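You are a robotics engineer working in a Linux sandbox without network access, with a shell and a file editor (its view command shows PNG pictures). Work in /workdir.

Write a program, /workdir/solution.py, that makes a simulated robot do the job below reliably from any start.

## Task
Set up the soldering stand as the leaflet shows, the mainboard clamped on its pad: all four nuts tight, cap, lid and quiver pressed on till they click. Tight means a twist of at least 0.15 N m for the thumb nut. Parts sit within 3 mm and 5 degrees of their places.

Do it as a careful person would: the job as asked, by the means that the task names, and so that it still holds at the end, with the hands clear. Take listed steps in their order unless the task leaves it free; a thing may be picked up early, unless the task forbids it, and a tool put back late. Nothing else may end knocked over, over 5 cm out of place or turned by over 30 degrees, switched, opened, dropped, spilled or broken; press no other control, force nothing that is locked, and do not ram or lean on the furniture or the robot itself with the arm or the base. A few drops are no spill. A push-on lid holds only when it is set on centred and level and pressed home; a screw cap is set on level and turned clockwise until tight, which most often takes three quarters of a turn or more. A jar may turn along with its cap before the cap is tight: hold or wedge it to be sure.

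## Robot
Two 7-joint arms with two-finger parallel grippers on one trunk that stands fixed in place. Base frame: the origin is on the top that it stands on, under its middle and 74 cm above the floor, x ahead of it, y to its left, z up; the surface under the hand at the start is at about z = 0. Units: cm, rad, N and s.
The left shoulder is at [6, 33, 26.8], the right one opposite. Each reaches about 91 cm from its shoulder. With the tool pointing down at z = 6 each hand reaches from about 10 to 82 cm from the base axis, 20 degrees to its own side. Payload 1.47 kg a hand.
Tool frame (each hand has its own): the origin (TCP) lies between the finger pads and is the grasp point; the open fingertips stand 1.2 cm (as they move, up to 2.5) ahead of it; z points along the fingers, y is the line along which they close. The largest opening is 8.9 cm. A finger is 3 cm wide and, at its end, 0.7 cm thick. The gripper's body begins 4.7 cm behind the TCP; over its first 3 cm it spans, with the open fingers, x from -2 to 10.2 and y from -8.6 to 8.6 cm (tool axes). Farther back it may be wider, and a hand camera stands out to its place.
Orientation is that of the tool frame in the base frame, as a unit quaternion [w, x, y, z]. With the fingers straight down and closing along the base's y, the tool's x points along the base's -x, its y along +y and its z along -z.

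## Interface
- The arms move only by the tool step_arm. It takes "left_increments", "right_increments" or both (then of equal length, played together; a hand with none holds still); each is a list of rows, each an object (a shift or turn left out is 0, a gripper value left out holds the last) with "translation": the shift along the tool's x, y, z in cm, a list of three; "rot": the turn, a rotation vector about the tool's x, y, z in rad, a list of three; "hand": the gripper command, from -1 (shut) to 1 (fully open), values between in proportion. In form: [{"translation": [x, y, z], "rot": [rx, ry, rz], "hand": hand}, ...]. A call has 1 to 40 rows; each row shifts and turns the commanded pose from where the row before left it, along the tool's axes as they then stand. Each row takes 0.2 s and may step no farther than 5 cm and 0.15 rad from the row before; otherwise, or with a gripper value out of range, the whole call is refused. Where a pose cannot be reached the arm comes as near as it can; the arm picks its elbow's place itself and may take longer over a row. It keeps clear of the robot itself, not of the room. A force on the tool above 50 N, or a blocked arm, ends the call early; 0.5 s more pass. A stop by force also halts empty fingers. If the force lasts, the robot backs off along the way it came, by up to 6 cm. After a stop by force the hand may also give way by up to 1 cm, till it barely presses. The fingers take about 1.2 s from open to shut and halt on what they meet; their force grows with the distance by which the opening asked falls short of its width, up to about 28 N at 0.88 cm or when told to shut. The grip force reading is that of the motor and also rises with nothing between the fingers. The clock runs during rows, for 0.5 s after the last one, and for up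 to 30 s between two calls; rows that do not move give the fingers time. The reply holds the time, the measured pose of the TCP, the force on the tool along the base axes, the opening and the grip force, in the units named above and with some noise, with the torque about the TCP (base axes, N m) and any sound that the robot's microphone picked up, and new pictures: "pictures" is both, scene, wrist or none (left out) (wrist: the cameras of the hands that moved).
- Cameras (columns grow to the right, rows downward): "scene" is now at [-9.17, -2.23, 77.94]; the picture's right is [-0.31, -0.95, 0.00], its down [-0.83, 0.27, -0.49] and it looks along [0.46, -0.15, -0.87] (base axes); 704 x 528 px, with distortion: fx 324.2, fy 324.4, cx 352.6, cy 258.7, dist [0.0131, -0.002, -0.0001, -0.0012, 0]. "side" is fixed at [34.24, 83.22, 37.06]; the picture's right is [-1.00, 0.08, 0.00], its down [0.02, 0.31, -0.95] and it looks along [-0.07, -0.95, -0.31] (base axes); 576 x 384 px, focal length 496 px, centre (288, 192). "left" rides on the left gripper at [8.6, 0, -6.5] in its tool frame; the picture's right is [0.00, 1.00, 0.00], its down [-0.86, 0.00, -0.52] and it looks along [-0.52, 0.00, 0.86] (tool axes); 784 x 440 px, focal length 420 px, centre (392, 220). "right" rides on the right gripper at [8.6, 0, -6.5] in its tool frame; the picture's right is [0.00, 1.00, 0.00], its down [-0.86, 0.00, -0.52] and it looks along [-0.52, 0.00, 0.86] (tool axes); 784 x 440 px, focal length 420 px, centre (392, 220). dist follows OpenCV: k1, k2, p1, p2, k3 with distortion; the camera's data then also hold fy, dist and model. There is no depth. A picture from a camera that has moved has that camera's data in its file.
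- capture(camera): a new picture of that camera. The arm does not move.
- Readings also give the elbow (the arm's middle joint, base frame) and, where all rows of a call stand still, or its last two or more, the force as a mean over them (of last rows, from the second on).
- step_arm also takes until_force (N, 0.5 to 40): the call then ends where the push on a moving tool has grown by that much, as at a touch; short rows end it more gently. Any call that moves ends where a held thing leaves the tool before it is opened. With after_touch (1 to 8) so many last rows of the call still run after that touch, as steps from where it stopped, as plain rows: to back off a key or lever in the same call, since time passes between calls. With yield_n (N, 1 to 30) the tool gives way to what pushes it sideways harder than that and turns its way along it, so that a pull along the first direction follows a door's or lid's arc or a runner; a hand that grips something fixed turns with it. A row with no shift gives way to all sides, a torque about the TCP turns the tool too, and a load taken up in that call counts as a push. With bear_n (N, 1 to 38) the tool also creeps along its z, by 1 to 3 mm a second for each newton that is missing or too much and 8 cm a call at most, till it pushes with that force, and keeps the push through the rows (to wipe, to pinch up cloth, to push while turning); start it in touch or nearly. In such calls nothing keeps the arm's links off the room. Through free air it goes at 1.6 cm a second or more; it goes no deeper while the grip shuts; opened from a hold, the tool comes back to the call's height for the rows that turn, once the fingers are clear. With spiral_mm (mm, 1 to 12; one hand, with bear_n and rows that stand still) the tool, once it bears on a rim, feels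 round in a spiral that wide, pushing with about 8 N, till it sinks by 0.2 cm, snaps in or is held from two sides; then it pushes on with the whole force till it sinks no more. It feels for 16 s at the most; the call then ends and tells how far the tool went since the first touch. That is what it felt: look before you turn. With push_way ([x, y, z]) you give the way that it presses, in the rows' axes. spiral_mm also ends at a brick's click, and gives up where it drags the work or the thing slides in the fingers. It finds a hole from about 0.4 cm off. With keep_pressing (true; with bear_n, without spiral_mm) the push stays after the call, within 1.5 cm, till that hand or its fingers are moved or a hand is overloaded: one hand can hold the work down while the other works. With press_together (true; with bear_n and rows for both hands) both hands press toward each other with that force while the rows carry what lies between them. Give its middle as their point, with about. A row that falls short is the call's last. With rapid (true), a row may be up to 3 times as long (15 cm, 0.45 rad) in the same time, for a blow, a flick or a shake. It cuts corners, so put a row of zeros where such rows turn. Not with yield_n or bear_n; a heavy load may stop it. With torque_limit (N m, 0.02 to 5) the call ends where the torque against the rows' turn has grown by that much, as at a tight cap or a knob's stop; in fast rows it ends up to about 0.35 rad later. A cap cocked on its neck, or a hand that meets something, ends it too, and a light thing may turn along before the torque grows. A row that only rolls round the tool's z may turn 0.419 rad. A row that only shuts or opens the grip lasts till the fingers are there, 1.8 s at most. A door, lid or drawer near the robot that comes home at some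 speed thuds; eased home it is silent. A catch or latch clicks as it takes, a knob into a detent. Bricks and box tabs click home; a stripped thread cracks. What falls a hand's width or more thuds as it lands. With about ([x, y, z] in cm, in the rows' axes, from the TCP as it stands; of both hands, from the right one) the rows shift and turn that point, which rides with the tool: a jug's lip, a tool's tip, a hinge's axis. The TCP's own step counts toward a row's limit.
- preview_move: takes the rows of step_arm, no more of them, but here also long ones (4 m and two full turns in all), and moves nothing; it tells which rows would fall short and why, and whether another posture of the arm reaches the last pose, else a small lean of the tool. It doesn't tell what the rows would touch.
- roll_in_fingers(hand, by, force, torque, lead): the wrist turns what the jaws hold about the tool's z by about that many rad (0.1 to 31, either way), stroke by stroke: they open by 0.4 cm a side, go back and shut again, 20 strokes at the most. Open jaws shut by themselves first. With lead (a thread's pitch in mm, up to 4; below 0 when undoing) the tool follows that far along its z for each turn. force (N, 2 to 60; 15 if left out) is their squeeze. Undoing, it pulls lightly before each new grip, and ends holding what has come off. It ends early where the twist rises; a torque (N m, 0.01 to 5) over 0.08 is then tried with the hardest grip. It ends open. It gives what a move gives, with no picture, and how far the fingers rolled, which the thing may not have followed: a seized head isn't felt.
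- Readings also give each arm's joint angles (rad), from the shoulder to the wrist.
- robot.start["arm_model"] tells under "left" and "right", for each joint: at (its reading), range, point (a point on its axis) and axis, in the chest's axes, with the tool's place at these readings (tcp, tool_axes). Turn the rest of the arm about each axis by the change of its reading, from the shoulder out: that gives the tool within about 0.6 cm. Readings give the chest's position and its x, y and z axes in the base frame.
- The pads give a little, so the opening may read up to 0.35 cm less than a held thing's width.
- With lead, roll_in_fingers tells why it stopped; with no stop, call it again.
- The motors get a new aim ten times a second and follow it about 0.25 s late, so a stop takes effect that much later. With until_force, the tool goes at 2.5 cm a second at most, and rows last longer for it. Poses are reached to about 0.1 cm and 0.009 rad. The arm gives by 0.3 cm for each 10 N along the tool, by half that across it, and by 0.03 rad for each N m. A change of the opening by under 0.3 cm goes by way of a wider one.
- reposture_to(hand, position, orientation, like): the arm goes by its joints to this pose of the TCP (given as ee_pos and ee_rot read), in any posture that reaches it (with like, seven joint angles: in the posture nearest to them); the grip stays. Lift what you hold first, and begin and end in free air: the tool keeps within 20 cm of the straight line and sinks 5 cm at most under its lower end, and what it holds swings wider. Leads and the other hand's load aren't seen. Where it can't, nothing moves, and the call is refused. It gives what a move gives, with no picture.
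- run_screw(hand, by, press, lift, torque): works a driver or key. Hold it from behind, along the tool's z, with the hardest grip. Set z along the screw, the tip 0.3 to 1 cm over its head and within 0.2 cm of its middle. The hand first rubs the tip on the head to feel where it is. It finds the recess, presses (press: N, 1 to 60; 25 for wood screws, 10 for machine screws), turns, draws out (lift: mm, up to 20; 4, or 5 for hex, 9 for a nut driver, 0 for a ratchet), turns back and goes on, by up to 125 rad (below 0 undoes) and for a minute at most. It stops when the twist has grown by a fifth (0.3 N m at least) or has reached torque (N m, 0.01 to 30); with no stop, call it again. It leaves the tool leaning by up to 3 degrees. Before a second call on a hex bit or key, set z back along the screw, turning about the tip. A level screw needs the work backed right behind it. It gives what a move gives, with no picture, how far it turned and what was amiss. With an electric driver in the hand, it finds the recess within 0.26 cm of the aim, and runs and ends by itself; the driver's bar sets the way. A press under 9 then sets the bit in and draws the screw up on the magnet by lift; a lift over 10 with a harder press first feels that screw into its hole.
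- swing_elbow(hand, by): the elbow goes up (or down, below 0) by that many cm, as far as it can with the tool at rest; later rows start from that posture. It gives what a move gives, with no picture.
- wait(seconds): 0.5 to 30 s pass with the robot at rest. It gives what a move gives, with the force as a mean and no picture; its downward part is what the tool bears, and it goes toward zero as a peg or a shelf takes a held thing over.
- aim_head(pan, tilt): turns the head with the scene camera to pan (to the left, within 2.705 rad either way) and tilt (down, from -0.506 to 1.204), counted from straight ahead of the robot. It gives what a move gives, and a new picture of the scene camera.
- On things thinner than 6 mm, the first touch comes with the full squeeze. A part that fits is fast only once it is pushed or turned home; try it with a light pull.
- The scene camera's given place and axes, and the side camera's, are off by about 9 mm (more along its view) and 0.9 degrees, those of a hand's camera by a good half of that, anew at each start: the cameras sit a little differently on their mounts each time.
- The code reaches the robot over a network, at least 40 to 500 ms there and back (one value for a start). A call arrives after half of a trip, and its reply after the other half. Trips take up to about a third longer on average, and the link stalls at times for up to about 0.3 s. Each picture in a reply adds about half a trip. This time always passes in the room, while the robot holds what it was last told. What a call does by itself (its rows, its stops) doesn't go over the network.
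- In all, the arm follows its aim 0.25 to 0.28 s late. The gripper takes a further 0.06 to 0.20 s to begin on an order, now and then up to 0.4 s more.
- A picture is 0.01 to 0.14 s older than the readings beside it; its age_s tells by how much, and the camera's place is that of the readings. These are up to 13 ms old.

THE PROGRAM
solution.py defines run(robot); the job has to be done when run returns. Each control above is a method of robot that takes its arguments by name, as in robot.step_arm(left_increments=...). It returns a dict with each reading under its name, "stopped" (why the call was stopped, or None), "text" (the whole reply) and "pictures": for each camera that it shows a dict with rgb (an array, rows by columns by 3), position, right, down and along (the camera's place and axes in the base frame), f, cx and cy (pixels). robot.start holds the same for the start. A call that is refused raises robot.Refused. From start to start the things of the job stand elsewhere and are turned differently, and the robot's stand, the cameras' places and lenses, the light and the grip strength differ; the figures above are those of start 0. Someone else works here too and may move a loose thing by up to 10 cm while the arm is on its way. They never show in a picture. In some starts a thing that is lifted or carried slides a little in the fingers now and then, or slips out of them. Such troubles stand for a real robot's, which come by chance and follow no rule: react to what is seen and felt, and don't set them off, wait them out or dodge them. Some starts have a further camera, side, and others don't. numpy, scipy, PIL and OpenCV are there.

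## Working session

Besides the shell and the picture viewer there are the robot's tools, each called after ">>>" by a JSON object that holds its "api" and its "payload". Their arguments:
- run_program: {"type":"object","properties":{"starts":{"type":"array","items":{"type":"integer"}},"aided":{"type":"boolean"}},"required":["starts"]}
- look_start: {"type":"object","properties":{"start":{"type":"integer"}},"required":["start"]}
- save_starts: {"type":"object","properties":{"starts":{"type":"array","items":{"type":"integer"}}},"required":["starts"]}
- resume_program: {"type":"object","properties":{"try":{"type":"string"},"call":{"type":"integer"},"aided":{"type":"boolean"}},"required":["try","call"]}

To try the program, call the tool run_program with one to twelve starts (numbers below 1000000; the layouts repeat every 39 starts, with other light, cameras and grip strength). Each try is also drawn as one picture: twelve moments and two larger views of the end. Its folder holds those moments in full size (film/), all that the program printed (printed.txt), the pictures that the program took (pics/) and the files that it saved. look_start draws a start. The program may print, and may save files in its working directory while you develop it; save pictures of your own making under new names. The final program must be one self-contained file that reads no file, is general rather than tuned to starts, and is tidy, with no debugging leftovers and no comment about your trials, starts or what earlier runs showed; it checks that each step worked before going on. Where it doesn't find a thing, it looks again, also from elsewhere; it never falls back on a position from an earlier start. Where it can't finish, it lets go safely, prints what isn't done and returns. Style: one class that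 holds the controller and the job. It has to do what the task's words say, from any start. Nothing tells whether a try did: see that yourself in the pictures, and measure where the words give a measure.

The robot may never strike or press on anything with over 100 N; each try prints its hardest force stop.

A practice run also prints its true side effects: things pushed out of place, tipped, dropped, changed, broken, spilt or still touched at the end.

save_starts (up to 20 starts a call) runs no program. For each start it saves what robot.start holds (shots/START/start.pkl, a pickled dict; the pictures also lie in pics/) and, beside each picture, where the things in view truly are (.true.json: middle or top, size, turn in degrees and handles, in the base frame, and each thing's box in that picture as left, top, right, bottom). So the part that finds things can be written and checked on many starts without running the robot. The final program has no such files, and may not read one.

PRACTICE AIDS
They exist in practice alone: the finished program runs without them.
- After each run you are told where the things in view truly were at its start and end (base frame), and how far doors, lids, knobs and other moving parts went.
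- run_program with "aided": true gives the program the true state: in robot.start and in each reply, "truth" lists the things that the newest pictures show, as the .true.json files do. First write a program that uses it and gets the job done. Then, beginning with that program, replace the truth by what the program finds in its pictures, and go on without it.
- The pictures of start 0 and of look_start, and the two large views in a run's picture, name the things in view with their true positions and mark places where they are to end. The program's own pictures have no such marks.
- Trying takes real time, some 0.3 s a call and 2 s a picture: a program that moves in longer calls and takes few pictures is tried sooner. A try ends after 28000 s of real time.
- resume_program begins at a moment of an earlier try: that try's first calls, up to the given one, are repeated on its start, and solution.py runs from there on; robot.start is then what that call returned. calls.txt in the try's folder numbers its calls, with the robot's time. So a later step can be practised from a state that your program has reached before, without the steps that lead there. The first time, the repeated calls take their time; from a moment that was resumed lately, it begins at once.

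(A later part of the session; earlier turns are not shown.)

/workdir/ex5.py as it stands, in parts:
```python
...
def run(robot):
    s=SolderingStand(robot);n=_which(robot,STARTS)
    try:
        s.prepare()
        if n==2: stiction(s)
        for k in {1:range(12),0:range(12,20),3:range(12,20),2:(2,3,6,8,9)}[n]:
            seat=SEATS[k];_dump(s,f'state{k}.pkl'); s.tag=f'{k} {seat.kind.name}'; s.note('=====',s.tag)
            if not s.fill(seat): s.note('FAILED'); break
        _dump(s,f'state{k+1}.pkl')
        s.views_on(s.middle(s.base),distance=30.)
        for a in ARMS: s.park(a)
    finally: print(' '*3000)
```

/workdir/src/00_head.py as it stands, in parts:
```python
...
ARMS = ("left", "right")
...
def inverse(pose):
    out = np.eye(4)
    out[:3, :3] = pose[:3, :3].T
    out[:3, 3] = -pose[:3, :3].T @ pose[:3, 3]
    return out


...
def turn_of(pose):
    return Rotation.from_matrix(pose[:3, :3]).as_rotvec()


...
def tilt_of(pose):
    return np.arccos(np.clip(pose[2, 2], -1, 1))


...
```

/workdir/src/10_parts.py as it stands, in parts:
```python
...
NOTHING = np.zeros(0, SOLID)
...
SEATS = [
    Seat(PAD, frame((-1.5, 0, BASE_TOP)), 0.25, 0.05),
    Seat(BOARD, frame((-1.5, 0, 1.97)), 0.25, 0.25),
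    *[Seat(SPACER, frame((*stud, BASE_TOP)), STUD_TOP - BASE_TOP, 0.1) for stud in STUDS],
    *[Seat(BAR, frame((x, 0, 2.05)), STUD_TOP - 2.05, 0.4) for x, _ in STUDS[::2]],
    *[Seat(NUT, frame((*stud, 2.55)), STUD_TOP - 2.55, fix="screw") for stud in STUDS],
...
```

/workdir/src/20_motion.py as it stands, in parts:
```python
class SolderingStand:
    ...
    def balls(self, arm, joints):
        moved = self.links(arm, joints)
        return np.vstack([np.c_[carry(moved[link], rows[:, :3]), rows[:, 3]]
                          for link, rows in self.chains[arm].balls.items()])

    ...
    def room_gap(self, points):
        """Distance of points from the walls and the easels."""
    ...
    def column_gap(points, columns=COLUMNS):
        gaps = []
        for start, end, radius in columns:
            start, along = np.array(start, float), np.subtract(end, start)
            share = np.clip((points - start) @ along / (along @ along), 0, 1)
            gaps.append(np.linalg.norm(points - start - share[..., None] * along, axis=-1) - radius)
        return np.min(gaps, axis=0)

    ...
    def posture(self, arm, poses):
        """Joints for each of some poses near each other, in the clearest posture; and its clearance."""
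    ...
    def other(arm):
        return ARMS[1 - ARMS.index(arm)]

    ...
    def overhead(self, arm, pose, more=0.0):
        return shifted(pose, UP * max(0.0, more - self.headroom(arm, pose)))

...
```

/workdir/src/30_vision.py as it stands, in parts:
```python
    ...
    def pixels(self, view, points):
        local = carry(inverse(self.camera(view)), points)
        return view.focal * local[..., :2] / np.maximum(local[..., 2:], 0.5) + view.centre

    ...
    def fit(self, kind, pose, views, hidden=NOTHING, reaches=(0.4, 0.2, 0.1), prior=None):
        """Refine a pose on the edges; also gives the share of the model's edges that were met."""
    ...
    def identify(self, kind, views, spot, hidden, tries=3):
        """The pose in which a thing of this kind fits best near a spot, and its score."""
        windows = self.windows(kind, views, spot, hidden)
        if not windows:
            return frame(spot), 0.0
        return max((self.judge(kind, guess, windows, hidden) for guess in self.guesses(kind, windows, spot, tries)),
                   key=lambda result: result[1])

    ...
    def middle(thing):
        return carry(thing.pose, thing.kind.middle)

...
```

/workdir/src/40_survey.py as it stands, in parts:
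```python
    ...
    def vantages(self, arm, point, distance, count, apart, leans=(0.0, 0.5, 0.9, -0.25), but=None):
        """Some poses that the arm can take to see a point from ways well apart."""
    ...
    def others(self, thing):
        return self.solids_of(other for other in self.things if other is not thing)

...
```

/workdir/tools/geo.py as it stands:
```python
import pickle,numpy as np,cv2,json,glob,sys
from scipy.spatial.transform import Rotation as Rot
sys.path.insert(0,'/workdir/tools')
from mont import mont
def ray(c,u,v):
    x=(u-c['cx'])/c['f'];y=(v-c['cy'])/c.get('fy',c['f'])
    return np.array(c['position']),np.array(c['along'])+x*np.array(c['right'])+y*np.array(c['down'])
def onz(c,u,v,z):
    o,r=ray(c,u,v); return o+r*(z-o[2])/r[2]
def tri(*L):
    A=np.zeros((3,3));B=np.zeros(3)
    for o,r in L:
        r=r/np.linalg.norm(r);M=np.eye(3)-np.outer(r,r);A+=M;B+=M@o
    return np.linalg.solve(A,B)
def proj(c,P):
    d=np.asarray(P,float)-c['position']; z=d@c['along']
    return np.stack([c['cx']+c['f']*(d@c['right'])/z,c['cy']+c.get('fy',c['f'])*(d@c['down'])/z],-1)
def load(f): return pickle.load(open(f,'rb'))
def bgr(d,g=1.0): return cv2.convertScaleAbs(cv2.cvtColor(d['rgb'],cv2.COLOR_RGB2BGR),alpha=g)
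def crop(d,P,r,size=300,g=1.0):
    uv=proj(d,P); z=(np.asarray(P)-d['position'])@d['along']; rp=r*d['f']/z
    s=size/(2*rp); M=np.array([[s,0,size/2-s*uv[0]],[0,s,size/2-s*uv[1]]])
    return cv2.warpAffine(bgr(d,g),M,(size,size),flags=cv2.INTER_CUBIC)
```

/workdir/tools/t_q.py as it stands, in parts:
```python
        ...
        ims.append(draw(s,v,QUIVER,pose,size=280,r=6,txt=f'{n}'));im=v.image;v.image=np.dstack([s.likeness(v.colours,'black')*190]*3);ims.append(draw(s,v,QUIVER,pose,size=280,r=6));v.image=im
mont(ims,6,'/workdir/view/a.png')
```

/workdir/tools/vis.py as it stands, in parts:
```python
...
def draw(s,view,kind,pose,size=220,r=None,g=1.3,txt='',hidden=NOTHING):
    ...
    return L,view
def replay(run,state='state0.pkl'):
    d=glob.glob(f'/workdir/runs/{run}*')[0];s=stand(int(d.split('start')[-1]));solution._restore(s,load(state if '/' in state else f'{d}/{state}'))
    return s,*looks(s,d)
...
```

```bash
cd /workdir && cat runs/011_start3/printed.txt | cut -c1-200 | sed -n '/=====/,$p' | grep -v '^\s*$' | grep -v ' over ' | sed 's/"right joints allow[^]]*\]//; s/"left joints allow[^]]*\]//' | head -190
```

```text
91.2 #52 ===== 12 tin
127.6 #56 locate tin [ 45.35 -29.6    0.75] 5 0.72
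127.6 #56 plan tin right direct 0.0 [0.   0.   3.06] 0
133.1 #59 follow tin [-0.146 -0.085 -0.   ] -0.0 0.59
139.9 #62 hold tin [0.04 0.   2.32] change [0.096 0.003 0.   ] [ 0.     0.001 -0.   ] 0.56
145.9 #66 hold tin [ 0.04 -0.01  2.34] change [ 0.003 -0.018  0.011] [-0.    -0.003 -0.   ] 0.56
145.9 #66 follow base [ 0.03  -0.001  0.04 ] -0.0004 0.67
151.8 #70    left [0.011 0.036 0.001] [-0.6, -0.3, -0.1] nd): the force on the tool changed by as much as was a
151.8 #70    left [0.011 0.036 0.001] [-0.6, -0.3, -0.1] nd): the force on the tool changed by as much as was a
154.7 #72 follow tin [ 0.079  0.127 -0.   ] 0.0 0.68
154.7 #72 ===== 13 reel
167.0 #78 locate reel [ 32.64 -23.57   0.64] 1 0.89
167.0 #78 plan reel right direct 0.0 [0.   0.   2.51] 0
172.5 #81 follow reel [-0.084 -0.01   0.   ] 0.0 0.81
179.5 #84 hold reel [-0.04  0.01 -0.01] change [ 0.029  0.009 -0.   ] [-0.    -0.022  0.   ] 0.77
186.9 #88 hold reel [-0.04  0.01 -0.01] change [ 0.002 -0.001 -0.003] [-0.   -0.01  0.  ] 0.8
186.9 #88 follow base [ 0.018 -0.02  -0.   ] 0.0012 0.72
196.7 #92    left [0.007 0.036 0.909] [-0.5, -0.3, -2.1] and): the force on the tool changed by as much as was 
196.7 #92    left [0.007 0.036 0.909] [-0.5, -0.3, -2.1] and): the force on the tool changed by as much as was 
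196.7 #92    left [0.007 0.036 0.909] [-0.5, -0.3, -2.1] and): the force on the tool changed by as much as was 
199.8 #93    left [-0.003  0.046  0.029] [-0.5, 0.1, -2.4] and): the force on the tool changed by as much as was 
202.6 #95 follow reel [-0.032 -0.01   0.   ] 0.0 0.76
202.6 #95 ===== 14 cap
215.6 #103 locate cap [ 19.82 -40.37   0.04] 1 0.81
215.6 #103 plan cap right direct 1.58 [0.24 0.   3.06] 20
224.0 #107 follow cap [ 0.027  0.003 -0.   ] -0.0 0.81
230.7 #110 hold cap [0.03 0.   2.44] change [-0.02   0.004  0.   ] [-0.     0.014  0.   ] 0.7
239.8 #115 hold cap [0.02 0.02 2.43] change [-0.006  0.013 -0.007] [-0.004  0.002  0.002] 0.85
239.8 #115 follow base [-0.025  0.025 -0.031] -0.0012 0.64
245.7 #119    left [-0.008  0.027  0.229] [-0.4, 0.0, 0.8] and): the force on the tool changed by as much as was 
245.7 #119    left [-0.008  0.027  0.229] [-0.4, 0.0, 0.8] and): the force on the tool changed by as much as was 
248.0 #120    left [-0.058 -0.023  0.099] [-2.1, 1.4, -1.1] nd): the force on the tool changed by as much as was a
248.0 #120 pressed 12.0 {'t': 248.0, , 'heard': 'snap', 'pictures': {}}
248.8 #121 hold cap [0.02 0.01 2.44] change [ 0.001 -0.009  0.006] [ 0.003  0.012 -0.001] 0.85
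252.0 #122    left [-0.025 -0.002  0.106] [-1.1, 0.3, -1.1] and): the force on the tool changed by as much as was 
252.0 #122 pressed 20.0 {'t': 252.0, , 'pictures': {}}
252.8 #123 hold cap [0.02 0.01 2.44] change [-0.005 -0.001 -0.001] [-0.001  0.009  0.   ] 0.85
257.4 #124    left [ 0.079  0.207 -0.269] [-9.7, -7.0, 22.1] 
257.4 #124 pressed 30.0 {'t': 257.4, , 'pictures': {}}
258.3 #125 hold cap [0.01 0.01 2.44] change [-0.003  0.001 -0.003] [-0.     0.001  0.   ] 0.13
261.4 #127 follow cap [-0.118 -0.124  0.   ] -0.0 0.82
261.4 #127 ===== 15 wiper
273.6 #133 locate wiper [ 40.61 -23.3    0.48] 2 0.82
273.6 #133 plan wiper right direct 0.24 [0.   0.   3.16] 0
278.6 #136 follow wiper [-0.062  0.076 -0.   ] 0.0036 0.7
285.3 #139 hold wiper [0.11 0.   2.54] change [0.13  0.005 0.   ] [0.    0.008 0.019] 0.64
291.8 #143 hold wiper [0.11 0.01 2.55] change [0.001 0.005 0.005] [ 0.    -0.004 -0.012] 0.57
291.8 #143 follow base [-0.029  0.014  0.019] -0.0003 0.71
297.5 #147    left [-0.043  0.009 -0.002] [0.3, -1.2, 0.4] nd): the force on the tool changed by as much as was a
297.5 #147    left [-0.043  0.009 -0.002] [0.3, -1.2, 0.4] nd): the force on the tool changed by as much as was a
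300.4 #149 follow wiper [-0.019  0.02  -0.   ] -0.0036 0.84
300.4 #149 ===== 16 pot
315.5 #156 locate pot [ 53.68 -28.95   0.11] 5 0.86
315.5 #156 plan pot right direct 0.41 [0.   0.   2.98] 0
326.6 #160 follow pot [-0.005 -0.028 -0.   ] 0.0009 0.67
333.9 #163 hold pot [-0.03 -0.02  0.99] change [-0.05  -0.026  0.001] [ 0.001 -0.001 -0.   ] 0.58
342.2 #167 hold pot [-0.02 -0.03  1.01] change [ 0.011 -0.003  0.026] [ 0.001 -0.015 -0.   ] 0.61
342.2 #167 follow base [-0.021 -0.013 -0.007] -0.0005 0.69
347.2 #171    left [0.003 0.01  0.397] [0.6, -0.4, -0.6] nd): the force on the tool changed by as much as was a
364.8 #172 spiral
364.8 #172    left [ 0.113  0.16  -0.103] [0.7, -3.1, 8.4] 
367.9 #174 follow pot [ 0.023  0.045 -0.   ] -0.0 0.91
367.9 #174 ===== 17 lid
382.5 #181 locate lid [ 16.22 -12.07  -0.04] 1 0.79
382.5 #181 plan lid left direct 0.0 [0.   0.   2.45] 0
388.1 #184 follow lid [ 0.012 -0.05  -0.   ] 0.0 0.6
395.4 #187 hold lid [-0.03 -0.01  1.49] change [ 0.005 -0.01   0.001] [0.    0.009 0.   ] 0.47
401.1 #191 hold lid [-0.04 -0.01  1.5 ] change [-0.009  0.003  0.009] [ 0.  0. -0.] 0.58
401.1 #191 follow base [-0.023  0.086 -0.04 ] -0.0005 0.66
407.0 #195    left [ 0.057 -0.043  0.225] [-0.2, 0.2, -0.4] d): the force on the tool changed by as much as was as
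407.0 #195    left [ 0.057 -0.043  0.225] [-0.2, 0.2, -0.4] d): the force on the tool changed by as much as was as
409.8 #196    left [ 0.047 -0.073  0.115] [-0.4, 0.2, -1.1] nd): the force on the tool changed by as much as was a
409.8 #196 pressed 12.0 {'t': 409.8, , 'heard': 'snap', 'pictures': {}}
410.6 #197 hold lid [-0.05 -0.01  1.5 ] change [-0.012 -0.002  0.007] [ 0.     0.004 -0.   ] 0.59
415.5 #198    left [ 0.2   -0.305 -0.478] [-1.7, 1.1, 15.0] 
415.5 #198 pressed 20.0 {'t': 415.5, , 'pictures': {}}
416.3 #199 hold lid [-0.03 -0.02  1.52] change [ 0.022 -0.013  0.018] [ 0.    -0.008 -0.   ] 0.43
421.2 #200    left [ 0.316 -0.433 -1.713] [-4.4, 3.7, 22.4] 
421.2 #200 pressed 30.0 {'t': 421.2, , 'pictures': {}}
422.0 #201 hold lid [-0.04 -0.01  1.51] change [-0.009  0.008 -0.016] [-0.    -0.007 -0.   ] 0.35
425.4 #203 follow lid [ 0.059 -0.009 -0.   ] -0.0 0.68
425.4 #203 ===== 18 quiver
438.4 #210 locate quiver [17.08 -1.63  0.16] 0 0.79
438.4 #210 plan quiver right detour 0.28 [ 0.   -0.    2.99] 0
450.5 #216 follow quiver [-0.052 -0.026  0.   ] 0.004 0.72
457.2 #219 hold quiver [0.03 0.01 2.29] change [ 0.001  0.01  -0.   ] [ 0.001 -0.    -0.003] 0.6
484.3 #233 locate quiver [11.03 15.04  0.16] 0 0.74
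484.3 #233 plan quiver right detour 0.03 [ 0.   -0.    2.99] 0
492.3 #237 follow quiver [-0.068 -0.091  0.   ] 0.0133 0.78
499.3 #240 hold quiver [0.02 0.01 2.23] change [ 0.046  0.006 -0.   ] [ 0.    -0.001 -0.008] 0.49
513.5 #249 refused it found no way there; nothing moved
527.7 #256 locate quiver [11.96 16.14  0.03] 0 0.62
527.7 #256 plan quiver right detour 0.3 [0.   0.   2.99] 0
543.3 #262 follow quiver [0.085 0.012 0.   ] 0.0069 0.75
549.8 #265 hold quiver [0.06 0.01 2.29] change [ 0.015  0.013 -0.   ] [ 0.001  0.003 -0.   ] 0.62
556.8 #269 refused it found no way there; nothing moved
570.6 #277 refused it found no way there; nothing moved
580.6 #284 locate quiver [12.03 16.17  0.07] 1 0.69
580.6 #284 plan quiver right detour 0.35 [0.   0.   2.99] 0
591.2 #289 follow quiver [ 0.017 -0.05   0.   ] -0.0232 0.78
597.9 #292 hold quiver [-0.02  0.01  2.24] change [-0.019  0.012 -0.   ] [0.001 0.004 0.007] 0.65
608.8 #298 refused it found no way there; nothing moved
608.8 #298 FAILED
```

```bash
cd /workdir
python3 - <<'E'
import sys; sys.path.insert(0,'tools')
from vis import *
s,L,view=replay('011_start0','state18.pkl')
for i,l in enumerate(L):
    if l['call']>=211: print(i,l['call'],l['caller'],l['width'],l['tag'])
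E
grep -n -E 'board' runs/010_start1/printed.txt | head -20; grep -E 'fit_in' runs/010_start1/log.txt | sed -n '8,22p' | cut -c1-250
```

```text
60 211 fit_in 5.79 17 lid
61 215 views_from 8.9 18 quiver
62 217 views_from 8.9 18 quiver
63 220 take 4.16 18 quiver
64 223 take 2.77 18 quiver
65 227 line_up 2.77 18 quiver
66 234 fit_in 2.77 18 quiver
67 236 fit_in 2.77 18 quiver
68 238 fit_in 2.77 18 quiver
69 240 fit_in 3.52 18 quiver
70 244 views_from 8.87 19 iron
71 246 views_from 8.87 19 iron
72 249 take 2.91 19 iron
73 252 take 1.5 19 iron
74 263 views_from 8.86 19 iron
75 265 views_from 8.86 19 iron
76 268 take 2.94 19 iron
77 271 take 1.53 19 iron
78 275 line_up 1.53 19 iron
79 285 views_from 8.89 19 iron
80 287 views_from 8.89 19 iron
81 290 take 2.9 19 iron
82 293 take 1.48 19 iron
83 297 line_up 1.48 19 iron
84 307 views_from 8.87 19 iron
85 309 views_from 8.87 19 iron
86 312 take 2.94 19 iron
87 315 take 1.48 19 iron
88 319 line_up 1.48 19 iron
89 329 views_from 8.91 19 iron
90 331 views_from 8.91 19 iron
32:77.4 #41     mainboard [27.7 20.6  1.5] 3 0.81
33:77.4 #41     mainboard [38.6 -0.1  1.7] 3 0.66
34:77.4 #41     mainboard [15.  -7.4  1.5] 4 0.48
35:77.4 #41     mainboard [43.6 23.4  1.3] 1 0.38
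36:77.4 #41     mainboard [10.6 35.6  1.2] 1 0.36
37:77.4 #41     mainboard [49.  24.4  1.6] 1 0.36
38:77.4 #41     mainboard [ 32.7 -43.    1.1] 4 0.27
39:77.4 #41     mainboard [ 12.1 -34.1   1.5] 1 0.25
40:77.4 #41     mainboard [  9.8 -37.4   1.4] 1 0.24
41:77.4 #41     mainboard [ 47.4 -13.9   1.2] 0 -0.51
119:252.5 #118 ===== 1 mainboard
120:269.6 #125 locate mainboard [27.61 20.67  1.48] 1 0.67
121:269.6 #125 plan mainboard left direct 1.38 [-0.68  0.    2.2 ] 10
122:278.6 #130 follow mainboard [0.041 0.011 0.   ] 0.0028 0.63
123:285.7 #133 hold mainboard [-0.856 -0.011  2.379] change [-0.058 -0.011  0.   ] [ 0.001 -0.005 -0.007] 0.41
124:292.2 #137 hold mainboard [-0.854 -0.015  2.382] change [ 0.001 -0.004  0.002] [ 0.001  0.004 -0.013] 0.41
126:293.6 #138 hold mainboard [-0.863 -0.012  2.377] change [-0.008  0.002 -0.005] [ 0.    -0.004 -0.014] 0.37
128:294.6 #139 hold mainboard [-0.876 -0.01   2.371] change [-0.013  0.002 -0.006] [ 0.    -0.003  0.001] 0.32
131:297.5 #141 hold mainboard [-0.859 -0.014  2.375] change [ 0.003 -0.002 -0.002] [ 0.    -0.007  0.001] 0.41
133:300.6 #143 follow mainboard [-0.064 -0.085  0.   ] 0.0205 0.6
```

```bash
cd /workdir && python3 - <<'E'
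import sys; sys.path.insert(0,'tools')
from vis import *
s,L,view=replay('011_start0','state18.pkl')
ims=[cv2.convertScaleAbs(view(i).image[...,::-1],alpha=1.5) for i in (65,66,69,78,89,90)]
cv2.imwrite('view/a.png',np.vstack([np.hstack(ims[i:i+2]) for i in (0,2,4)]))
E
sed -n '139,143p' runs/010_start1/log.txt | cut -c1-250; sed -n '124,133p' runs/010_start1/printed.txt
```

```text
#139 t294.6 step_arm l n1 _dev_order<play<move<line_up {'pictures': 'wrist'} -> [33.29, -1.04, 4.95] F[0.5, 0.1, 0.1] w4.22 g20.4 | None | left joints allow a turn about the tool's z of: [2.094, -4.712]
#140 t296.6 step_arm l n8 _dev_order<play<move<lower {'until_force': 3.0} -> [33.28, -0.99, 4.44] F[0.2, 0.0, 0.4] w4.22 g20.8 | stopped in row 6 (left hand): the force on the tool changed by as much as was asked; the commanded pose now lies on the r
#141 t297.5 step_arm l n1 _dev_order<play<look<_dev_look {'pictures': 'wrist'} -> [33.28, -1.0, 4.44] F[0.0, 0.5, 0.0] w4.22 g20.7 | None | left joints allow a turn about the tool's z of: [3.142, -4.712]
#142 t298.9 step_arm l n1 _dev_order<play<grip<let_go {} -> [33.26, -1.0, 4.45] F[0.4, 1.3, -0.2] w5.08 g0.0 | None | left joints allow a turn about the tool's z of: [3.142, -4.712]
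#143 t300.6 step_arm l n5 _dev_order<play<move<let_go {'pictures': 'wrist'} -> [33.33, -0.82, 9.01] F[-0.3, -0.3, 0.5] w5.08 g0.1 | None | left joints allow a turn about the tool's z of: [2.094, -4.014]
292.2 #137 hold mainboard [-0.854 -0.015  2.382] change [ 0.001 -0.004  0.002] [ 0.001  0.004 -0.013] 0.41
292.2 #137 follow base [ 0.043 -0.033  0.   ] -0.0041 0.58
293.6 #138 hold mainboard [-0.863 -0.012  2.377] change [-0.008  0.002 -0.005] [ 0.    -0.004 -0.014] 0.37
293.6 #138 follow base [-0.041  0.006  0.   ] 0.0028 0.58
294.6 #139 hold mainboard [-0.876 -0.01   2.371] change [-0.013  0.002 -0.006] [ 0.    -0.003  0.001] 0.32
294.6 #139 over [-0.028 -0.09   0.616]
296.6 #140 lowered [-0.078 -0.04   0.116] stopped in row 6 (left hand): the force on the tool changed by as much as was asked; the commanded pose now lies on the row's line, as far along as the tool got
297.5 #141 hold mainboard [-0.859 -0.014  2.375] change [ 0.003 -0.002 -0.002] [ 0.    -0.007  0.001] 0.41
297.5 #141 seated at [ 0.054 -0.094  0.13 ]
300.6 #143 follow mainboard [-0.064 -0.085  0.   ] 0.0205 0.6
```

View /workdir/view/a.png

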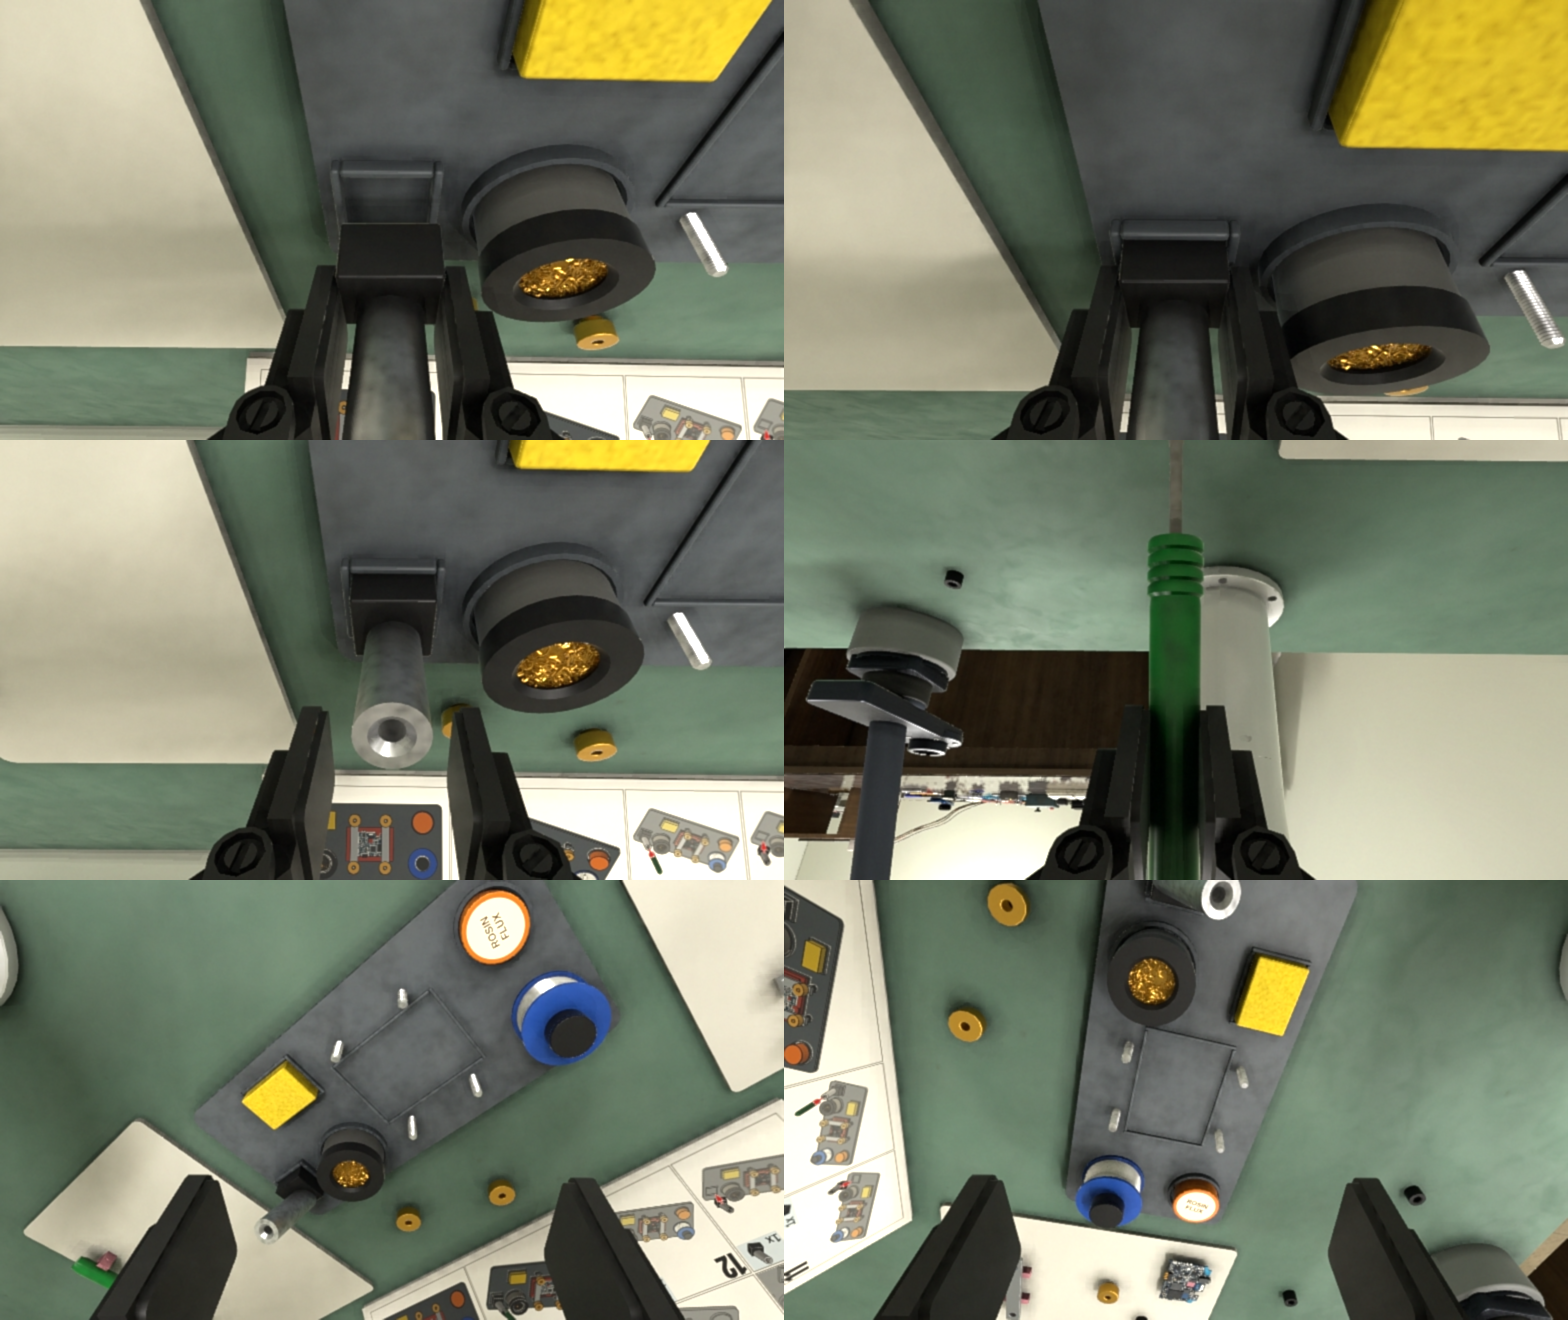

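```bash
cd /workdir && ls runs/011_start3; grep -n -i 'refus' runs/*/calls.txt | cut -c1-400 | head -20; sed -n '247,251p' runs/011_start3/calls.txt | cut -c1-400; grep -c refused runs/*/printed.txt; grep -E '^#(24[6-9]|250|26[7-9]|270|27[6-8]|29[6-9]) ' runs/011_start3/log.txt | cut -c1-200
```

```text
calls.txt
film
film.png
log.txt
looks.json
pics
printed.txt
solution.py
state12.pkl
state13.pkl
state14.pkl
state15.pkl
state16.pkl
state17.pkl
state18.pkl
state19.pkl
247 510.7 s step_arm
248 511.9 s step_arm
249 513.5 s step_arm
250 516.2 s reposture_to
251 517.0 s step_arm
runs/004_start0/printed.txt:0
runs/005_start1/printed.txt:0
runs/006_start1/printed.txt:0
runs/007_start8/printed.txt:0
runs/008_start13/printed.txt:0
runs/008_start15/printed.txt:0
runs/008_start20/printed.txt:0
runs/008_start21/printed.txt:0
runs/008_start25/printed.txt:0
runs/008_start27/printed.txt:0
runs/008_start28/printed.txt:0
runs/008_start29/printed.txt:0
runs/008_start30/printed.txt:0
runs/008_start32/printed.txt:0
runs/008_start7/printed.txt:0
runs/008_start8/printed.txt:0
runs/009_start21/printed.txt:2
runs/010_start1/printed.txt:2
runs/011_start0/printed.txt:1
runs/011_start1/printed.txt:1
runs/011_start2/printed.txt:0
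runs/011_start3/printed.txt:5
#246 t509.0 step_arm r n1 grip<let_go<set_down<fill<ru {} -> [11.96, 16.02, 3.11] F[0.1, 0.0, 0.6] w3.55 g0.0 | None | 
#247 t510.7 step_arm r n5 let_go<set_down<fill<run<<mo {} -> [11.93, 15.98, 7.61] F[0.0, 0.4, -0.3] w3.55 g0.1 | None | 
#248 t511.9 step_arm r n3 rise<views_from<views_on<loc {} -> [11.93, 15.9, 14.04] F[0.4, 0.6, 0.1] w3.55 g0.0 | None | 
#249 t513.5 step_arm r n1 grip<views_from<views_on<loc {} -> [11.93, 15.89, 14.0] F[0.0, 0.1, 0.9] w8.87 g0.1 | None | 
#250 t516.2 reposture_to r n0 swing<travel<views_from<view {} -> [13.1, 15.65, 14.04] F[-0.1, 0.1, 0.0] w8.87 g0.2 | None | 
#267 t553.1 step_arm r n3 rise<travel<set_down<fill<ru {} -> [12.05, 16.16, 14.22] F[0.0, -0.3, 0.0] w2.8 g24.1 | None | 
#268 t555.5 reposture_to r n0 swing<travel<set_down<fill<r {} -> [15.28, 12.81, 24.67] F[-0.6, 0.0, -0.8] w2.8 g23.9 | None | 
#269 t556.8 reposture_to r n0 swing<travel<set_down<fill<r {} -> [25.77, 27.63, 39.54] F[0.8, 1.1, -1.1] w2.8 g23.8 | None | 
#270 t558.7 reposture_to r n0 swing<travel<set_down<fill<r {} -> [21.44, 18.67, 37.49] F[0.6, 0.4, -0.1] w2.8 g24.1 | None | 
#276 t569.0 step_arm r n3 rise<views_from<views_on<loc {} -> [12.11, 16.11, 14.02] F[0.0, 0.5, 0.4] w3.53 g0.0 | None | 
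#277 t570.6 step_arm r n1 grip<views_from<views_on<loc {} -> [12.11, 16.14, 14.01] F[-0.1, -0.6, 0.2] w8.88 g0.1 | None | 
#278 t572.6 reposture_to r n0 swing<travel<views_from<view {} -> [11.93, 15.05, 13.99] F[0.3, -0.2, -0.1] w8.88 g0.2 | None | 
#296 t607.2 reposture_to r n0 swing<travel<set_down<fill<r {} -> [12.03, 16.05, 14.06] F[0.9, 0.5, -1.1] w2.79 g23.7 | None | 
#297 t608.0 step_arm r n4 travel<set_down<fill<run<<mo {} -> [12.02, 16.04, 12.21] F[0.6, -0.7, -0.6] w2.79 g24.0 | None | right hand out of reach, approached as far as the arm can: row 1 (row 1: the 
#298 t608.8 step_arm r n1 rise<travel<set_down<fill<ru {} -> [12.02, 16.01, 14.04] F[0.2, 0.2, -0.6] w2.79 g23.3 | None | 
#299 t610.8 step_arm r n1 grip<views_from<views_on<run {} -> [12.02, 16.01, 14.07] F[-0.1, -0.3, 0.2] w8.91 g0.1 | None | heard: thud
```

```bash
cd /workdir && grep -E '^#297 ' runs/011_start3/log.txt | cut -c150-700; grep -h 'out of reach' runs/0{09,10,11}*/log.txt | cut -c1-500; grep -E '^#(2[0-9]|3[0-3]) ' runs/011_start1/log.txt | cut -c1-120; python3 - <<'E'
import sys; sys.path.insert(0,'tools')
from vis import *
s,L,view=replay('011_start1','state0.pkl')
print(s.chains['left'].limits)
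def apart(one, other): return np.linalg.norm(turn_of(one @ inverse(other))) > 0.85
s.shunned_old=s.shunned; s.shunned=[]; s.things=s.things[:1]; s.trays=s.racks=NOTHING
def parts(arm,q):
    b=s.balls(arm,q);p,r=b[:,:3],b[:,3];th=s.chains[s.other(arm)].parked
    own=(np.linalg.norm(p[8:,None]-p[:6],axis=2)-r[8:,None]-r[:6])
    return 'other %.1f col %.1f room %.1f own %.1f'%((np.linalg.norm(p[:,None]-th[:,:3],axis=2)-th[:,3]-r[:,None]).min(),(s.column_gap(p[2:])-r[2:]).min(),(s.room_gap(p)-r).min(),own.min())
for arm in ARMS:
    m=s.middle(s.base);poses=s.vantages(arm,m,23.,4,apart,leans=(0.,.3));poses+=s.vantages(arm,m,25.,6-len(poses),apart,leans=(1.,.7))
    for p in poses:
        q,g=s.posture(arm,[s.overhead(arm,p),p]);print(arm,p[:3,3],q[0],parts(arm,q[0]))
for a,p in s.shunned_old: print('shunned',a,p[:3,3])
for run,st in (('011_start0','state20.pkl'),('011_start3','state19.pkl'),('010_start1','state0.pkl'),('009_start21','state0.pkl')):
    try: s,L,view=replay(run,st)
    except Exception as e: print(run,e); continue
    for a,p in s.shunned:
        q,g=s.posture(a,[s.overhead(a,p),p]);print(run,a,p[:3,3],q and q[0],q and parts(a,q[0]),q and parts(a,q[1]))
E
```

```text
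pproached as far as the arm can: row 1 (row 1: the arm would meet the other arm; short by 0.6 cm and 0.0 rad)
#196 t412.1 step_arm r n2 _dev_order<play<move<travel {'pictures': 'wrist'} -> [14.26, 23.36, 9.86] F[-0.2, -0.2, 0.0] w8.87 g0.1 | None | right hand out of reach, approached as far as the arm can: row 2 (row 2: the arm would meet the robot's body; short by 0.8 cm and 0.0 rad) / right joints allow a turn about the tool's z of: [0.0, -0.175]
#297 t608.0 step_arm r n4 travel<set_down<fill<run<<mo {} -> [12.02, 16.04, 12.21] F[0.6, -0.7, -0.6] w2.79 g24.0 | None | right hand out of reach, approached as far as the arm can: row 1 (row 1: the arm would meet the other arm; short by 0.6 cm and 0.0 rad)
#20 t36.1 reposture_to l n0 swing<swing<travel<views_fro {} -> [46.51, 29.48, 24.16] F[0.5, 0.5, 0.3] w8.87 g0.1 | None 
#21 t38.9 reposture_to l n0 swing<swing<travel<views_fro {} -> [31.36, -2.46, 14.78] F[-0.3, -0.8, -0.7] w8.87 g0.1 | No
#22 t41.6 reposture_to l n0 swing<travel<views_from<cali {} -> [32.88, -3.74, 14.79] F[-0.4, 0.1, 0.5] w8.87 g0.1 | None
#23 t42.5 step_arm l n1 look<views_from<calibrate<pr {} -> [32.88, -3.75, 14.8] F[0.0, -0.1, -0.1] w8.87 g0.1 | None | 
#24 t44.8 reposture_to l n0 swing<travel<views_from<cali {} -> [53.87, 8.11, 31.7] F[0.8, 0.2, 0.9] w8.87 g0.1 | None | 
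#25 t46.3 reposture_to l n0 swing<travel<views_from<cali {} -> [35.78, 9.57, 13.98] F[0.1, -0.2, 0.2] w8.87 g0.0 | None 
#26 t47.2 step_arm l n1 travel<views_from<calibrate< {} -> [35.61, 9.56, 11.74] F[1.1, -0.1, -0.1] w8.87 g0.0 | None | 
#27 t48.2 step_arm l n1 rise<travel<views_from<calib {} -> [35.59, 9.48, 13.89] F[-1.1, -0.4, 0.1] w8.87 g0.1 | None | 
#28 t51.1 reposture_to l n0 swing<travel<views_from<cali {} -> [54.55, 7.65, 32.54] F[0.1, -0.4, 0.8] w8.87 g0.0 | None 
#29 t53.8 reposture_to l n0 swing<travel<views_from<cali {} -> [35.34, -1.74, 14.82] F[-0.3, 0.4, -0.2] w8.87 g0.0 | Non
#30 t54.7 step_arm l n1 look<views_from<calibrate<pr {} -> [35.38, -1.74, 14.81] F[0.0, -0.8, -0.1] w8.87 g0.1 | None | 
#31 t56.6 reposture_to l n0 swing<travel<views_from<cali {} -> [40.75, -14.36, 31.63] F[-0.5, 0.6, 0.7] w8.87 g0.0 | Non
#32 t58.2 reposture_to l n0 swing<travel<views_from<cali {} -> [34.36, 0.04, 14.7] F[-0.5, -0.1, 0.7] w8.87 g0.1 | None 
#33 t59.0 step_arm l n1 look<views_from<calibrate<pr {} -> [34.37, 0.01, 14.69] F[-0.1, 0.3, -0.2] w8.87 g0.0 | None | 
[[-3.05  3.05]
 [-2.02  2.06]
 [-3.05  3.05]
 [-0.05  3.16]
 [-3.05  3.05]
 [-1.66  3.11]
 [-3.05  3.05]]
left [34.48 -0.3  14.43] [0.86 0.01 0.   2.29 0.   0.84 1.86] other 24.5 col 12.6 room 18.6 own 8.7
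left [31.39 -2.76 14.43] [ 0.95  0.01  0.    2.29  0.    0.84 -1.84] other 22.5 col 12.6 room 24.0 own 8.7
left [35.43 -2.06 14.43] [0.87 0.07 0.   2.22 0.   0.86 0.86] other 23.2 col 12.6 room 15.1 own 8.7
left [32.89 -4.08 14.43] [ 0.94  0.07  0.    2.22  0.    0.86 -0.85] other 21.5 col 12.6 room 19.3 own 8.7
left [35.87  9.2  11.55] [ 0.19 -0.04  0.    2.59  1.2   1.12 -2.47] other 44.3 col 12.6 room 14.2 own 8.4
left [23.18 -7.49 11.55] [ 1.58  0.38  0.    2.01 -0.84  1.45  2.49] other 6.5 col 2.9 room 31.9 own 7.7
right [31.42 -1.25 14.43] [ 0.9  -0.09  0.    2.4   0.    0.83 -1.85] other 25.8 col 12.6 room 23.0 own 8.7
right [34.4  -3.84 14.43] [ 0.8  -0.09  0.    2.4   0.    0.83  1.83] other 28.0 col 12.6 room 18.6 own 8.7
right [31.96 -3.6  14.43] [-0.17 -0.26  1.    2.44  0.29  0.86  2.92] other 27.7 col 12.6 room 21.4 own 8.7
right [32.98  0.   14.43] [ 0.89 -0.03  0.    2.33  0.    0.84 -0.86] other 24.7 col 12.6 room 19.1 own 8.7
right [ 35.37 -13.39  11.55] [ 0.06 -0.1   0.    2.65  1.14  1.17 -2.49] other 47.7 col 12.6 room 14.8 own 8.4
right [23.44  3.84 11.55] [ 1.56  0.3   0.    2.13 -0.82  1.44  2.53] other 9.1 col 3.1 room 27.5 own 7.7
shunned left [31.2  -2.4  14.75]
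shunned left [23.01 -7.14 11.88]
011_start0 right [ 33.43 -29.18  14.02] [-0.38  0.51  0.5   1.93 -0.04  1.89 -2.92] other 53.1 col 12.6 room 2.4 own 5.9 other 53.1 col 12.6 room 2.4 own 5.9
011_start3 left [30.87 -2.69 14.4 ] [ 0.96 -0.    0.    2.3   0.    0.84 -1.84] other 22.6 col 12.6 room 24.0 own 8.7 other 22.6 col 12.6 room 24.0 own 8.7
011_start3 left [22.63 -7.35 11.52] [ 1.59  0.37  0.    2.02 -0.84  1.45  2.5 ] other 6.6 col 2.9 room 32.0 own 7.7 other 8.0 col 2.9 room 31.0 own 7.8
011_start3 right [10.87 15.8  12.96] [ 1.47  0.17  0.    2.1   0.    0.87 -1.88] other 7.2 col 2.4 room 26.1 own 8.7 other 7.2 col 2.7 room 26.3 own 8.7
011_start3 right [11.97 15.96  3.18] [1.45 0.18 0.   2.08 0.   0.88 0.39] other 7.7 col 4.4 room 26.2 own 8.7 other 10.0 col 5.0 room 28.6 own 8.6
011_start3 right [13.1  15.67 12.96] [1.43 0.18 0.   2.09 0.   0.87 1.86] other 8.6 col 5.8 room 26.1 own 8.7 other 8.6 col 6.1 room 26.3 own 8.7
011_start3 right [12.08 16.1   3.13] [ 1.45  0.19  0.    2.08  0.    0.88 -2.73] other 7.7 col 4.4 room 26.2 own 8.7 other 9.9 col 2.3 room 28.6 own 8.6
010_start1 left [22.11 -7.63 13.6 ] [ 1.6   0.38  0.    2.   -0.82  1.47  2.5 ] other 6.2 col 2.8 room 32.9 own 7.6 other 6.4 col 2.8 room 32.7 own 7.7
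010_start1 right [22.65  4.35 13.22] [ 1.58  0.31  0.    2.1  -0.81  1.46  2.54] other 8.5 col 2.7 room 27.7 own 7.7 other 8.8 col 2.7 room 27.9 own 7.7
009_start21 'call'grep: runs/009*/log.txt: No such file or directory
```

```bash
cd /workdir && cat tools/bundle.py; ls tools; cat runs/011_start2/printed.txt | cut -c1-170 | sed -n '/=====/,$p' | grep -v '^\s*$' | grep -v ' over ' | sed -n '18,70p'
```

```text
from vis import *
def edges_of(s,solids,spacing,pose,view):
    eye=s.camera(view)[:3,3]
    return np.concatenate([rims(solids,spacing),flanks(solids,carry(inverse(pose),eye),spacing)])
def bundle(s,build,P,items,poses,spacing=.3,reaches=(.15,.1,.07,.06),mounts=False,posew=None,pw=300,fixed=()):
    """items: (view,hidden,pose index, carrier) ; pose world = carrier@poses[i]"""
    P=dict(P);P0=dict(P);names=[n for n in P if n not in fixed];n=len(names);poses=[p.copy() for p in poses];pose0=[p.copy() for p in poses];N=n+12+6*len(poses)
    for reach in reaches:
        H=np.zeros((N,N));g=np.zeros(N);res=[]
        sol=build(SimpleNamespace(**P));alts=[build(SimpleNamespace(**dict(P,**{k:P[k]+1e-5}))) for k in names];R0=rims(sol,spacing);RA=[rims(a,spacing) for a in alts]
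        hull=rims(sol,.5,every=True)[:,0];mid=(hull.min(0)+hull.max(0))/2
        k=SimpleNamespace(solids=sol,rims=R0,spacing=spacing,middle=mid)
        for v,hid,i in items:
            pose=poses[i];m=s.match(k,pose,v,hid,reach)
            if not m: continue
            eye=carry(inverse(pose),s.camera(v)[:3,3]);E=np.concatenate([R0,flanks(sol,eye,spacing)])[:,0]
            idx=np.abs(m.points[:,None]-E[None]).sum(2).argmin(1)
            D=[]
            for a,ra in zip(alts,RA):
                e=np.concatenate([ra,flanks(a,eye,spacing)])[:,0];D.append((e[idx]-E[idx])/1e-5 if len(e)==len(E) else E[idx]*0)
            D=np.array(D).reshape(n,len(idx),3)
            cam=s.camera(v);pts=carry(pose,m.points);loc=carry(inverse(cam),pts);miss=((s.pixels(v,pts)-m.found)*m.normal).sum(1)
            rate=np.c_[m.normal,-(m.normal*loc[:,:2]).sum(1)/loc[:,2]]*v.focal/loc[:,2:];w=rate@cam[:3,:3].T
            J=np.zeros((len(miss),N));J[:,:n]=np.einsum('kij,ij->ik',D,w@pose[:3,:3])
            if mounts: o=n+6*ARMS.index(v.arm);J[:,o:o+6]=np.c_[-rate,-np.cross(loc,rate)]
            o=n+12+6*i;J[:,o:o+6]=np.c_[w,np.cross(pts-pose[:3,3],w)]
            t=m.weight**2/(1+(miss/max(.6,m.span/4))**2);H+=J.T@(J*t[:,None]);g-=J.T@(miss*t);res.append(np.abs(miss[m.weight>.5]))
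        H[range(n),range(n)]+=pw;g[:n]+=pw*np.array([P0[k]-P[k] for k in names]);H[range(n,n+12),range(n,n+12)]+=1
        for i,p in enumerate(poses):
            W=np.array(posew[i] if np.ndim(posew)==2 else posew if posew is not None else [0]*6)+1.;o=n+12+6*i
            H[range(o,o+6),range(o,o+6)]+=W;g[o:o+6]+=W*np.r_[pose0[i][:3,3]-p[:3,3],turn_of(pose0[i]@inverse(p))]
        x=np.linalg.solve(H,g)
        for k_,d in zip(names,x): P[k_]+=d
        if mounts:
            for j,a in enumerate(ARMS): s.mount[a]=s.mount[a]@frame(x[n+6*j:n+6*j+3],x[n+6*j+3:n+6*j+6])
        for i,p in enumerate(poses): o=n+12+6*i;poses[i]=frame(p[:3,3]+x[o:o+3],x[o+3:o+6])@shifted(p,-p[:3,3])
        print('median px',np.median(np.concatenate(res)).round(2),end='; ')
    print('\n'+' '.join(f'{k}={P[k]:.3f}' for k in names))
    return P,poses
def K(build,P,spacing=.2):
    sol=build(SimpleNamespace(**P));hull=rims(sol,.5,every=True)[:,0];mid=(hull.min(0)+hull.max(0))/2
    return SimpleNamespace(solids=sol,rims=rims(sol,spacing),spacing=spacing,middle=mid,size=np.linalg.norm(hull-mid,axis=1).max(),hull=hull)
bundle.py
col.py
col2.py
fit0.py
geo.py
lst.py
lst2.py
m2.py
m3.py
m_base.py
m_base2.py
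m_parts.py
m_parts_lib.py
mont.py
ortho.py
qbase.pkl
qbase2.pkl
room0.py
starts.py
t_ik.py
t_ik2.py
t_q.py
t_surv.py
vis.py
z1.py
357.8 #179    left [ 0.043 -0.022  2.231] [-0.7, -0.7, -0.1] nd): the force on the tool changed by as much as was a
361.3 #180 spiral
361.3 #180    left [ 0.073 -0.012  0.011] [1.1, 0.3, 0.5] nd): it sank and bears again, or is held from two side
364.6 #182 follow spacer [ 0.069 -0.025 -0.   ] -0.0 0.71
364.6 #182 ===== 6 bar
378.7 #188 locate bar [33.45  9.06  1.39] 1 0.57
378.7 #188 plan bar right direct 0.48 [ 0.   -0.    2.62] 0
386.5 #191 follow bar [-0.036  0.01  -0.   ] -0.0059 0.81
393.9 #194 hold bar [-0.15 -0.    2.39] change [-0.007 -0.001 -0.   ] [-0.    -0.    -0.003] 0.81
401.8 #198 hold bar [-0.15 -0.01  2.4 ] change [ 0.001 -0.006  0.006] [-0.    -0.001  0.003] 0.83
401.8 #198 follow base [ 0.014  0.013 -0.018] 0.0008 0.66
410.7 #202    left [ 0.006 -0.052  0.056] [0.3, 0.5, -0.5] and): the force on the tool changed by as much as was 
410.7 #202    left [ 0.006 -0.052  0.056] [0.3, 0.5, -0.5] and): the force on the tool changed by as much as was 
414.0 #204 follow bar [-0.1   -0.067  0.   ] -0.0032 0.85
414.0 #204 ===== 8 nut
429.1 #210 locate nut [44.67 -6.39  0.07] 3 0.86
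429.1 #210 plan nut right direct 0.21 [0.   0.   2.81] 0
438.8 #213 follow nut [-0.049  0.012  0.   ] 0.0 0.78
446.4 #216 hold nut [0.03 0.01 2.08] change [ 0.038  0.007 -0.   ] [ 0.   -0.01 -0.  ] 0.84
455.2 #220 hold nut [0.03 0.01 2.07] change [-0.007 -0.003 -0.002] [0.    0.004 0.   ] 0.87
455.2 #220 follow base [-0.005  0.004  0.006] -0.0002 0.68
461.2 #224    left [0.026 0.077 0.649] [-0.6, 0.2, 0.2] nd): the force on the tool changed by as much as was a
467.2 #225 spiral
467.2 #225    left [0.006 0.067 0.579] [0.3, -0.5, 0.0] nd): it sank and bears again, or is held from two side
487.6 #227 rolled 6.3 [-0.027 -0.003  0.418] None {'stopped': None, 't': 487.6, 'fingers rolled': 6.301, 'strokes': 3, 'pictures': {}}
537.7 #229 rolled 12.6 [ 0.01  -0.014  0.253] None {'stopped': None, 't': 537.7, 'fingers rolled': 12.601, 'strokes': 5, 'pictures': {}}
598.7 #231 rolled 31.0 [ 0.024  0.032 -0.063] None {'stopped': None, 't': 598.7, 'fingers rolled': 15.708, 'strokes': 6, 'pictures': {}}
632.9 #233 rolled 31.0 [ 0.018  0.057 -0.168] the twist at the wrist rose to the torque asked for {'stopped': 'the twist at the wrist rose to the torque asked for', 't': 
637.6 #236 follow nut [ 0.008 -0.008  0.   ] 0.0 0.67
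637.6 #236 ===== 9 nut
655.2 #243 locate nut [40.32 11.7   0.1 ] 2 0.88
655.2 #243 plan nut left direct 0.03 [0.   0.   2.81] 0
662.2 #246 follow nut [-0.077  0.022 -0.   ] -0.0 0.75
669.8 #249 hold nut [0.02 0.   2.05] change [-0.032  0.004 -0.   ] [0.    0.006 0.   ] 0.86
678.2 #253 hold nut [0.01 0.02 2.06] change [-0.008  0.012  0.007] [0.   0.01 0.  ] 0.79
678.2 #253 follow base [-0.003 -0.045  0.005] -0.006 0.73
684.2 #257    left [ 0.015 -0.033  0.645] [-0.2, 0.6, 0.6] d): the force on the tool changed by as much as was as
690.9 #258 spiral
690.9 #258    left [-0.015  0.007  0.605] [0.8, 0.0, 0.3] d): it sank and bears again, or is held from two sides
711.3 #260 rolled 6.3 [-0.079 -0.057  0.465] None {'stopped': None, 't': 711.3, 'fingers rolled': 6.301, 'strokes': 3, 'pictures': {}}
761.3 #262 rolled 12.6 [ 0.006 -0.004  0.312] None {'stopped': None, 't': 761.3, 'fingers rolled': 12.601, 'strokes': 5, 'pictures': {}}
822.3 #264 rolled 31.0 [-0.08  -0.004  0.147] None {'stopped': None, 't': 822.3, 'fingers rolled': 15.882, 'strokes': 6, 'pictures': {}}
847.9 #266 rolled 31.0 [-0.038  0.014  0.116] the twist at the wrist rose to the torque asked for {'stopped': 'the twist at the wrist rose to the torque asked for', 't': 
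852.8 #269 follow nut [ 0.026 -0.029 -0.   ] 0.0 0.85
```

```bash
cd /workdir && cat > tools/chk.py <<'E'
from vis import *
def sets(run,k,state=None):
    """views of seat k's part: (s, thing, locate views, take views, line_up views, after views)"""
    s,L,view=replay(run,state or f'state{k}.pkl')
    idx=[i for i,l in enumerate(L) if l['tag'].startswith(f'{k} ')]
    g=lambda c:[view(i) for i in idx if L[i]['caller']==c]
    kind=SEATS[k].kind;lv=g('views_from')[:2]
    th=min((t for t in s.things if t.kind is kind and t.seat is None),key=lambda t:np.linalg.norm(s.pixels(lv[0],s.middle(t))-lv[0].centre))
    return s,th,lv,g('take'),g('line_up'),g('fit_in')
E
python3 - <<'E'
import sys; sys.path.insert(0,'tools')
from chk import *
ims=[]
for run,k in (('011_start0',12),('011_start0',17),('011_start0',18),('011_start0',15),('011_start2',6),('011_start2',8)):
    s,th,lv,tv,uv,av=sets(run,k);kind=th.kind
    pose,sc=s.identify(kind,lv,s.middle(th),s.others(th));pose,met=s.fit(kind,pose,lv+tv[:1],s.others(th))
    print(kind.name,pose[:3,3],np.degrees(tilt_of(pose)),sc,met,s.level)
    ims+=[draw(s,v,kind,pose,260,g=1.6) for v in lv+tv[:1]]
cv2.imwrite('view/a.png',np.vstack([np.hstack(ims[i:i+6]) for i in (0,6,12)]))
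E
```

```text
tin [ 26.23 -40.17   0.64] 2.4309410952101995 0.7548843294344225 0.5982590684878942 0.04682148466702277
lid [ 25.52 -62.23  -0.03] 0.4165465210896112 0.7501949764131484 0.6816916911819118 0.04682148466702277
quiver [ 49.1  -47.7    0.65] 0.04235001204703741 0.7926172782309782 0.8457562175626221 0.04682148466702277
wiper [ 17.47 -27.22  -0.06] 0.44111840984297523 0.8645262117904177 0.782721072199055 0.04682148466702277
bar [33.46  9.05  1.33] 4.4671227470859485 0.5741139234623167 0.8131454525744475 0.07445804246373708
nut [44.67 -6.4   0.07] 2.992365547539939 0.8558973677638342 0.8463052183099411 0.07445804246373708
```

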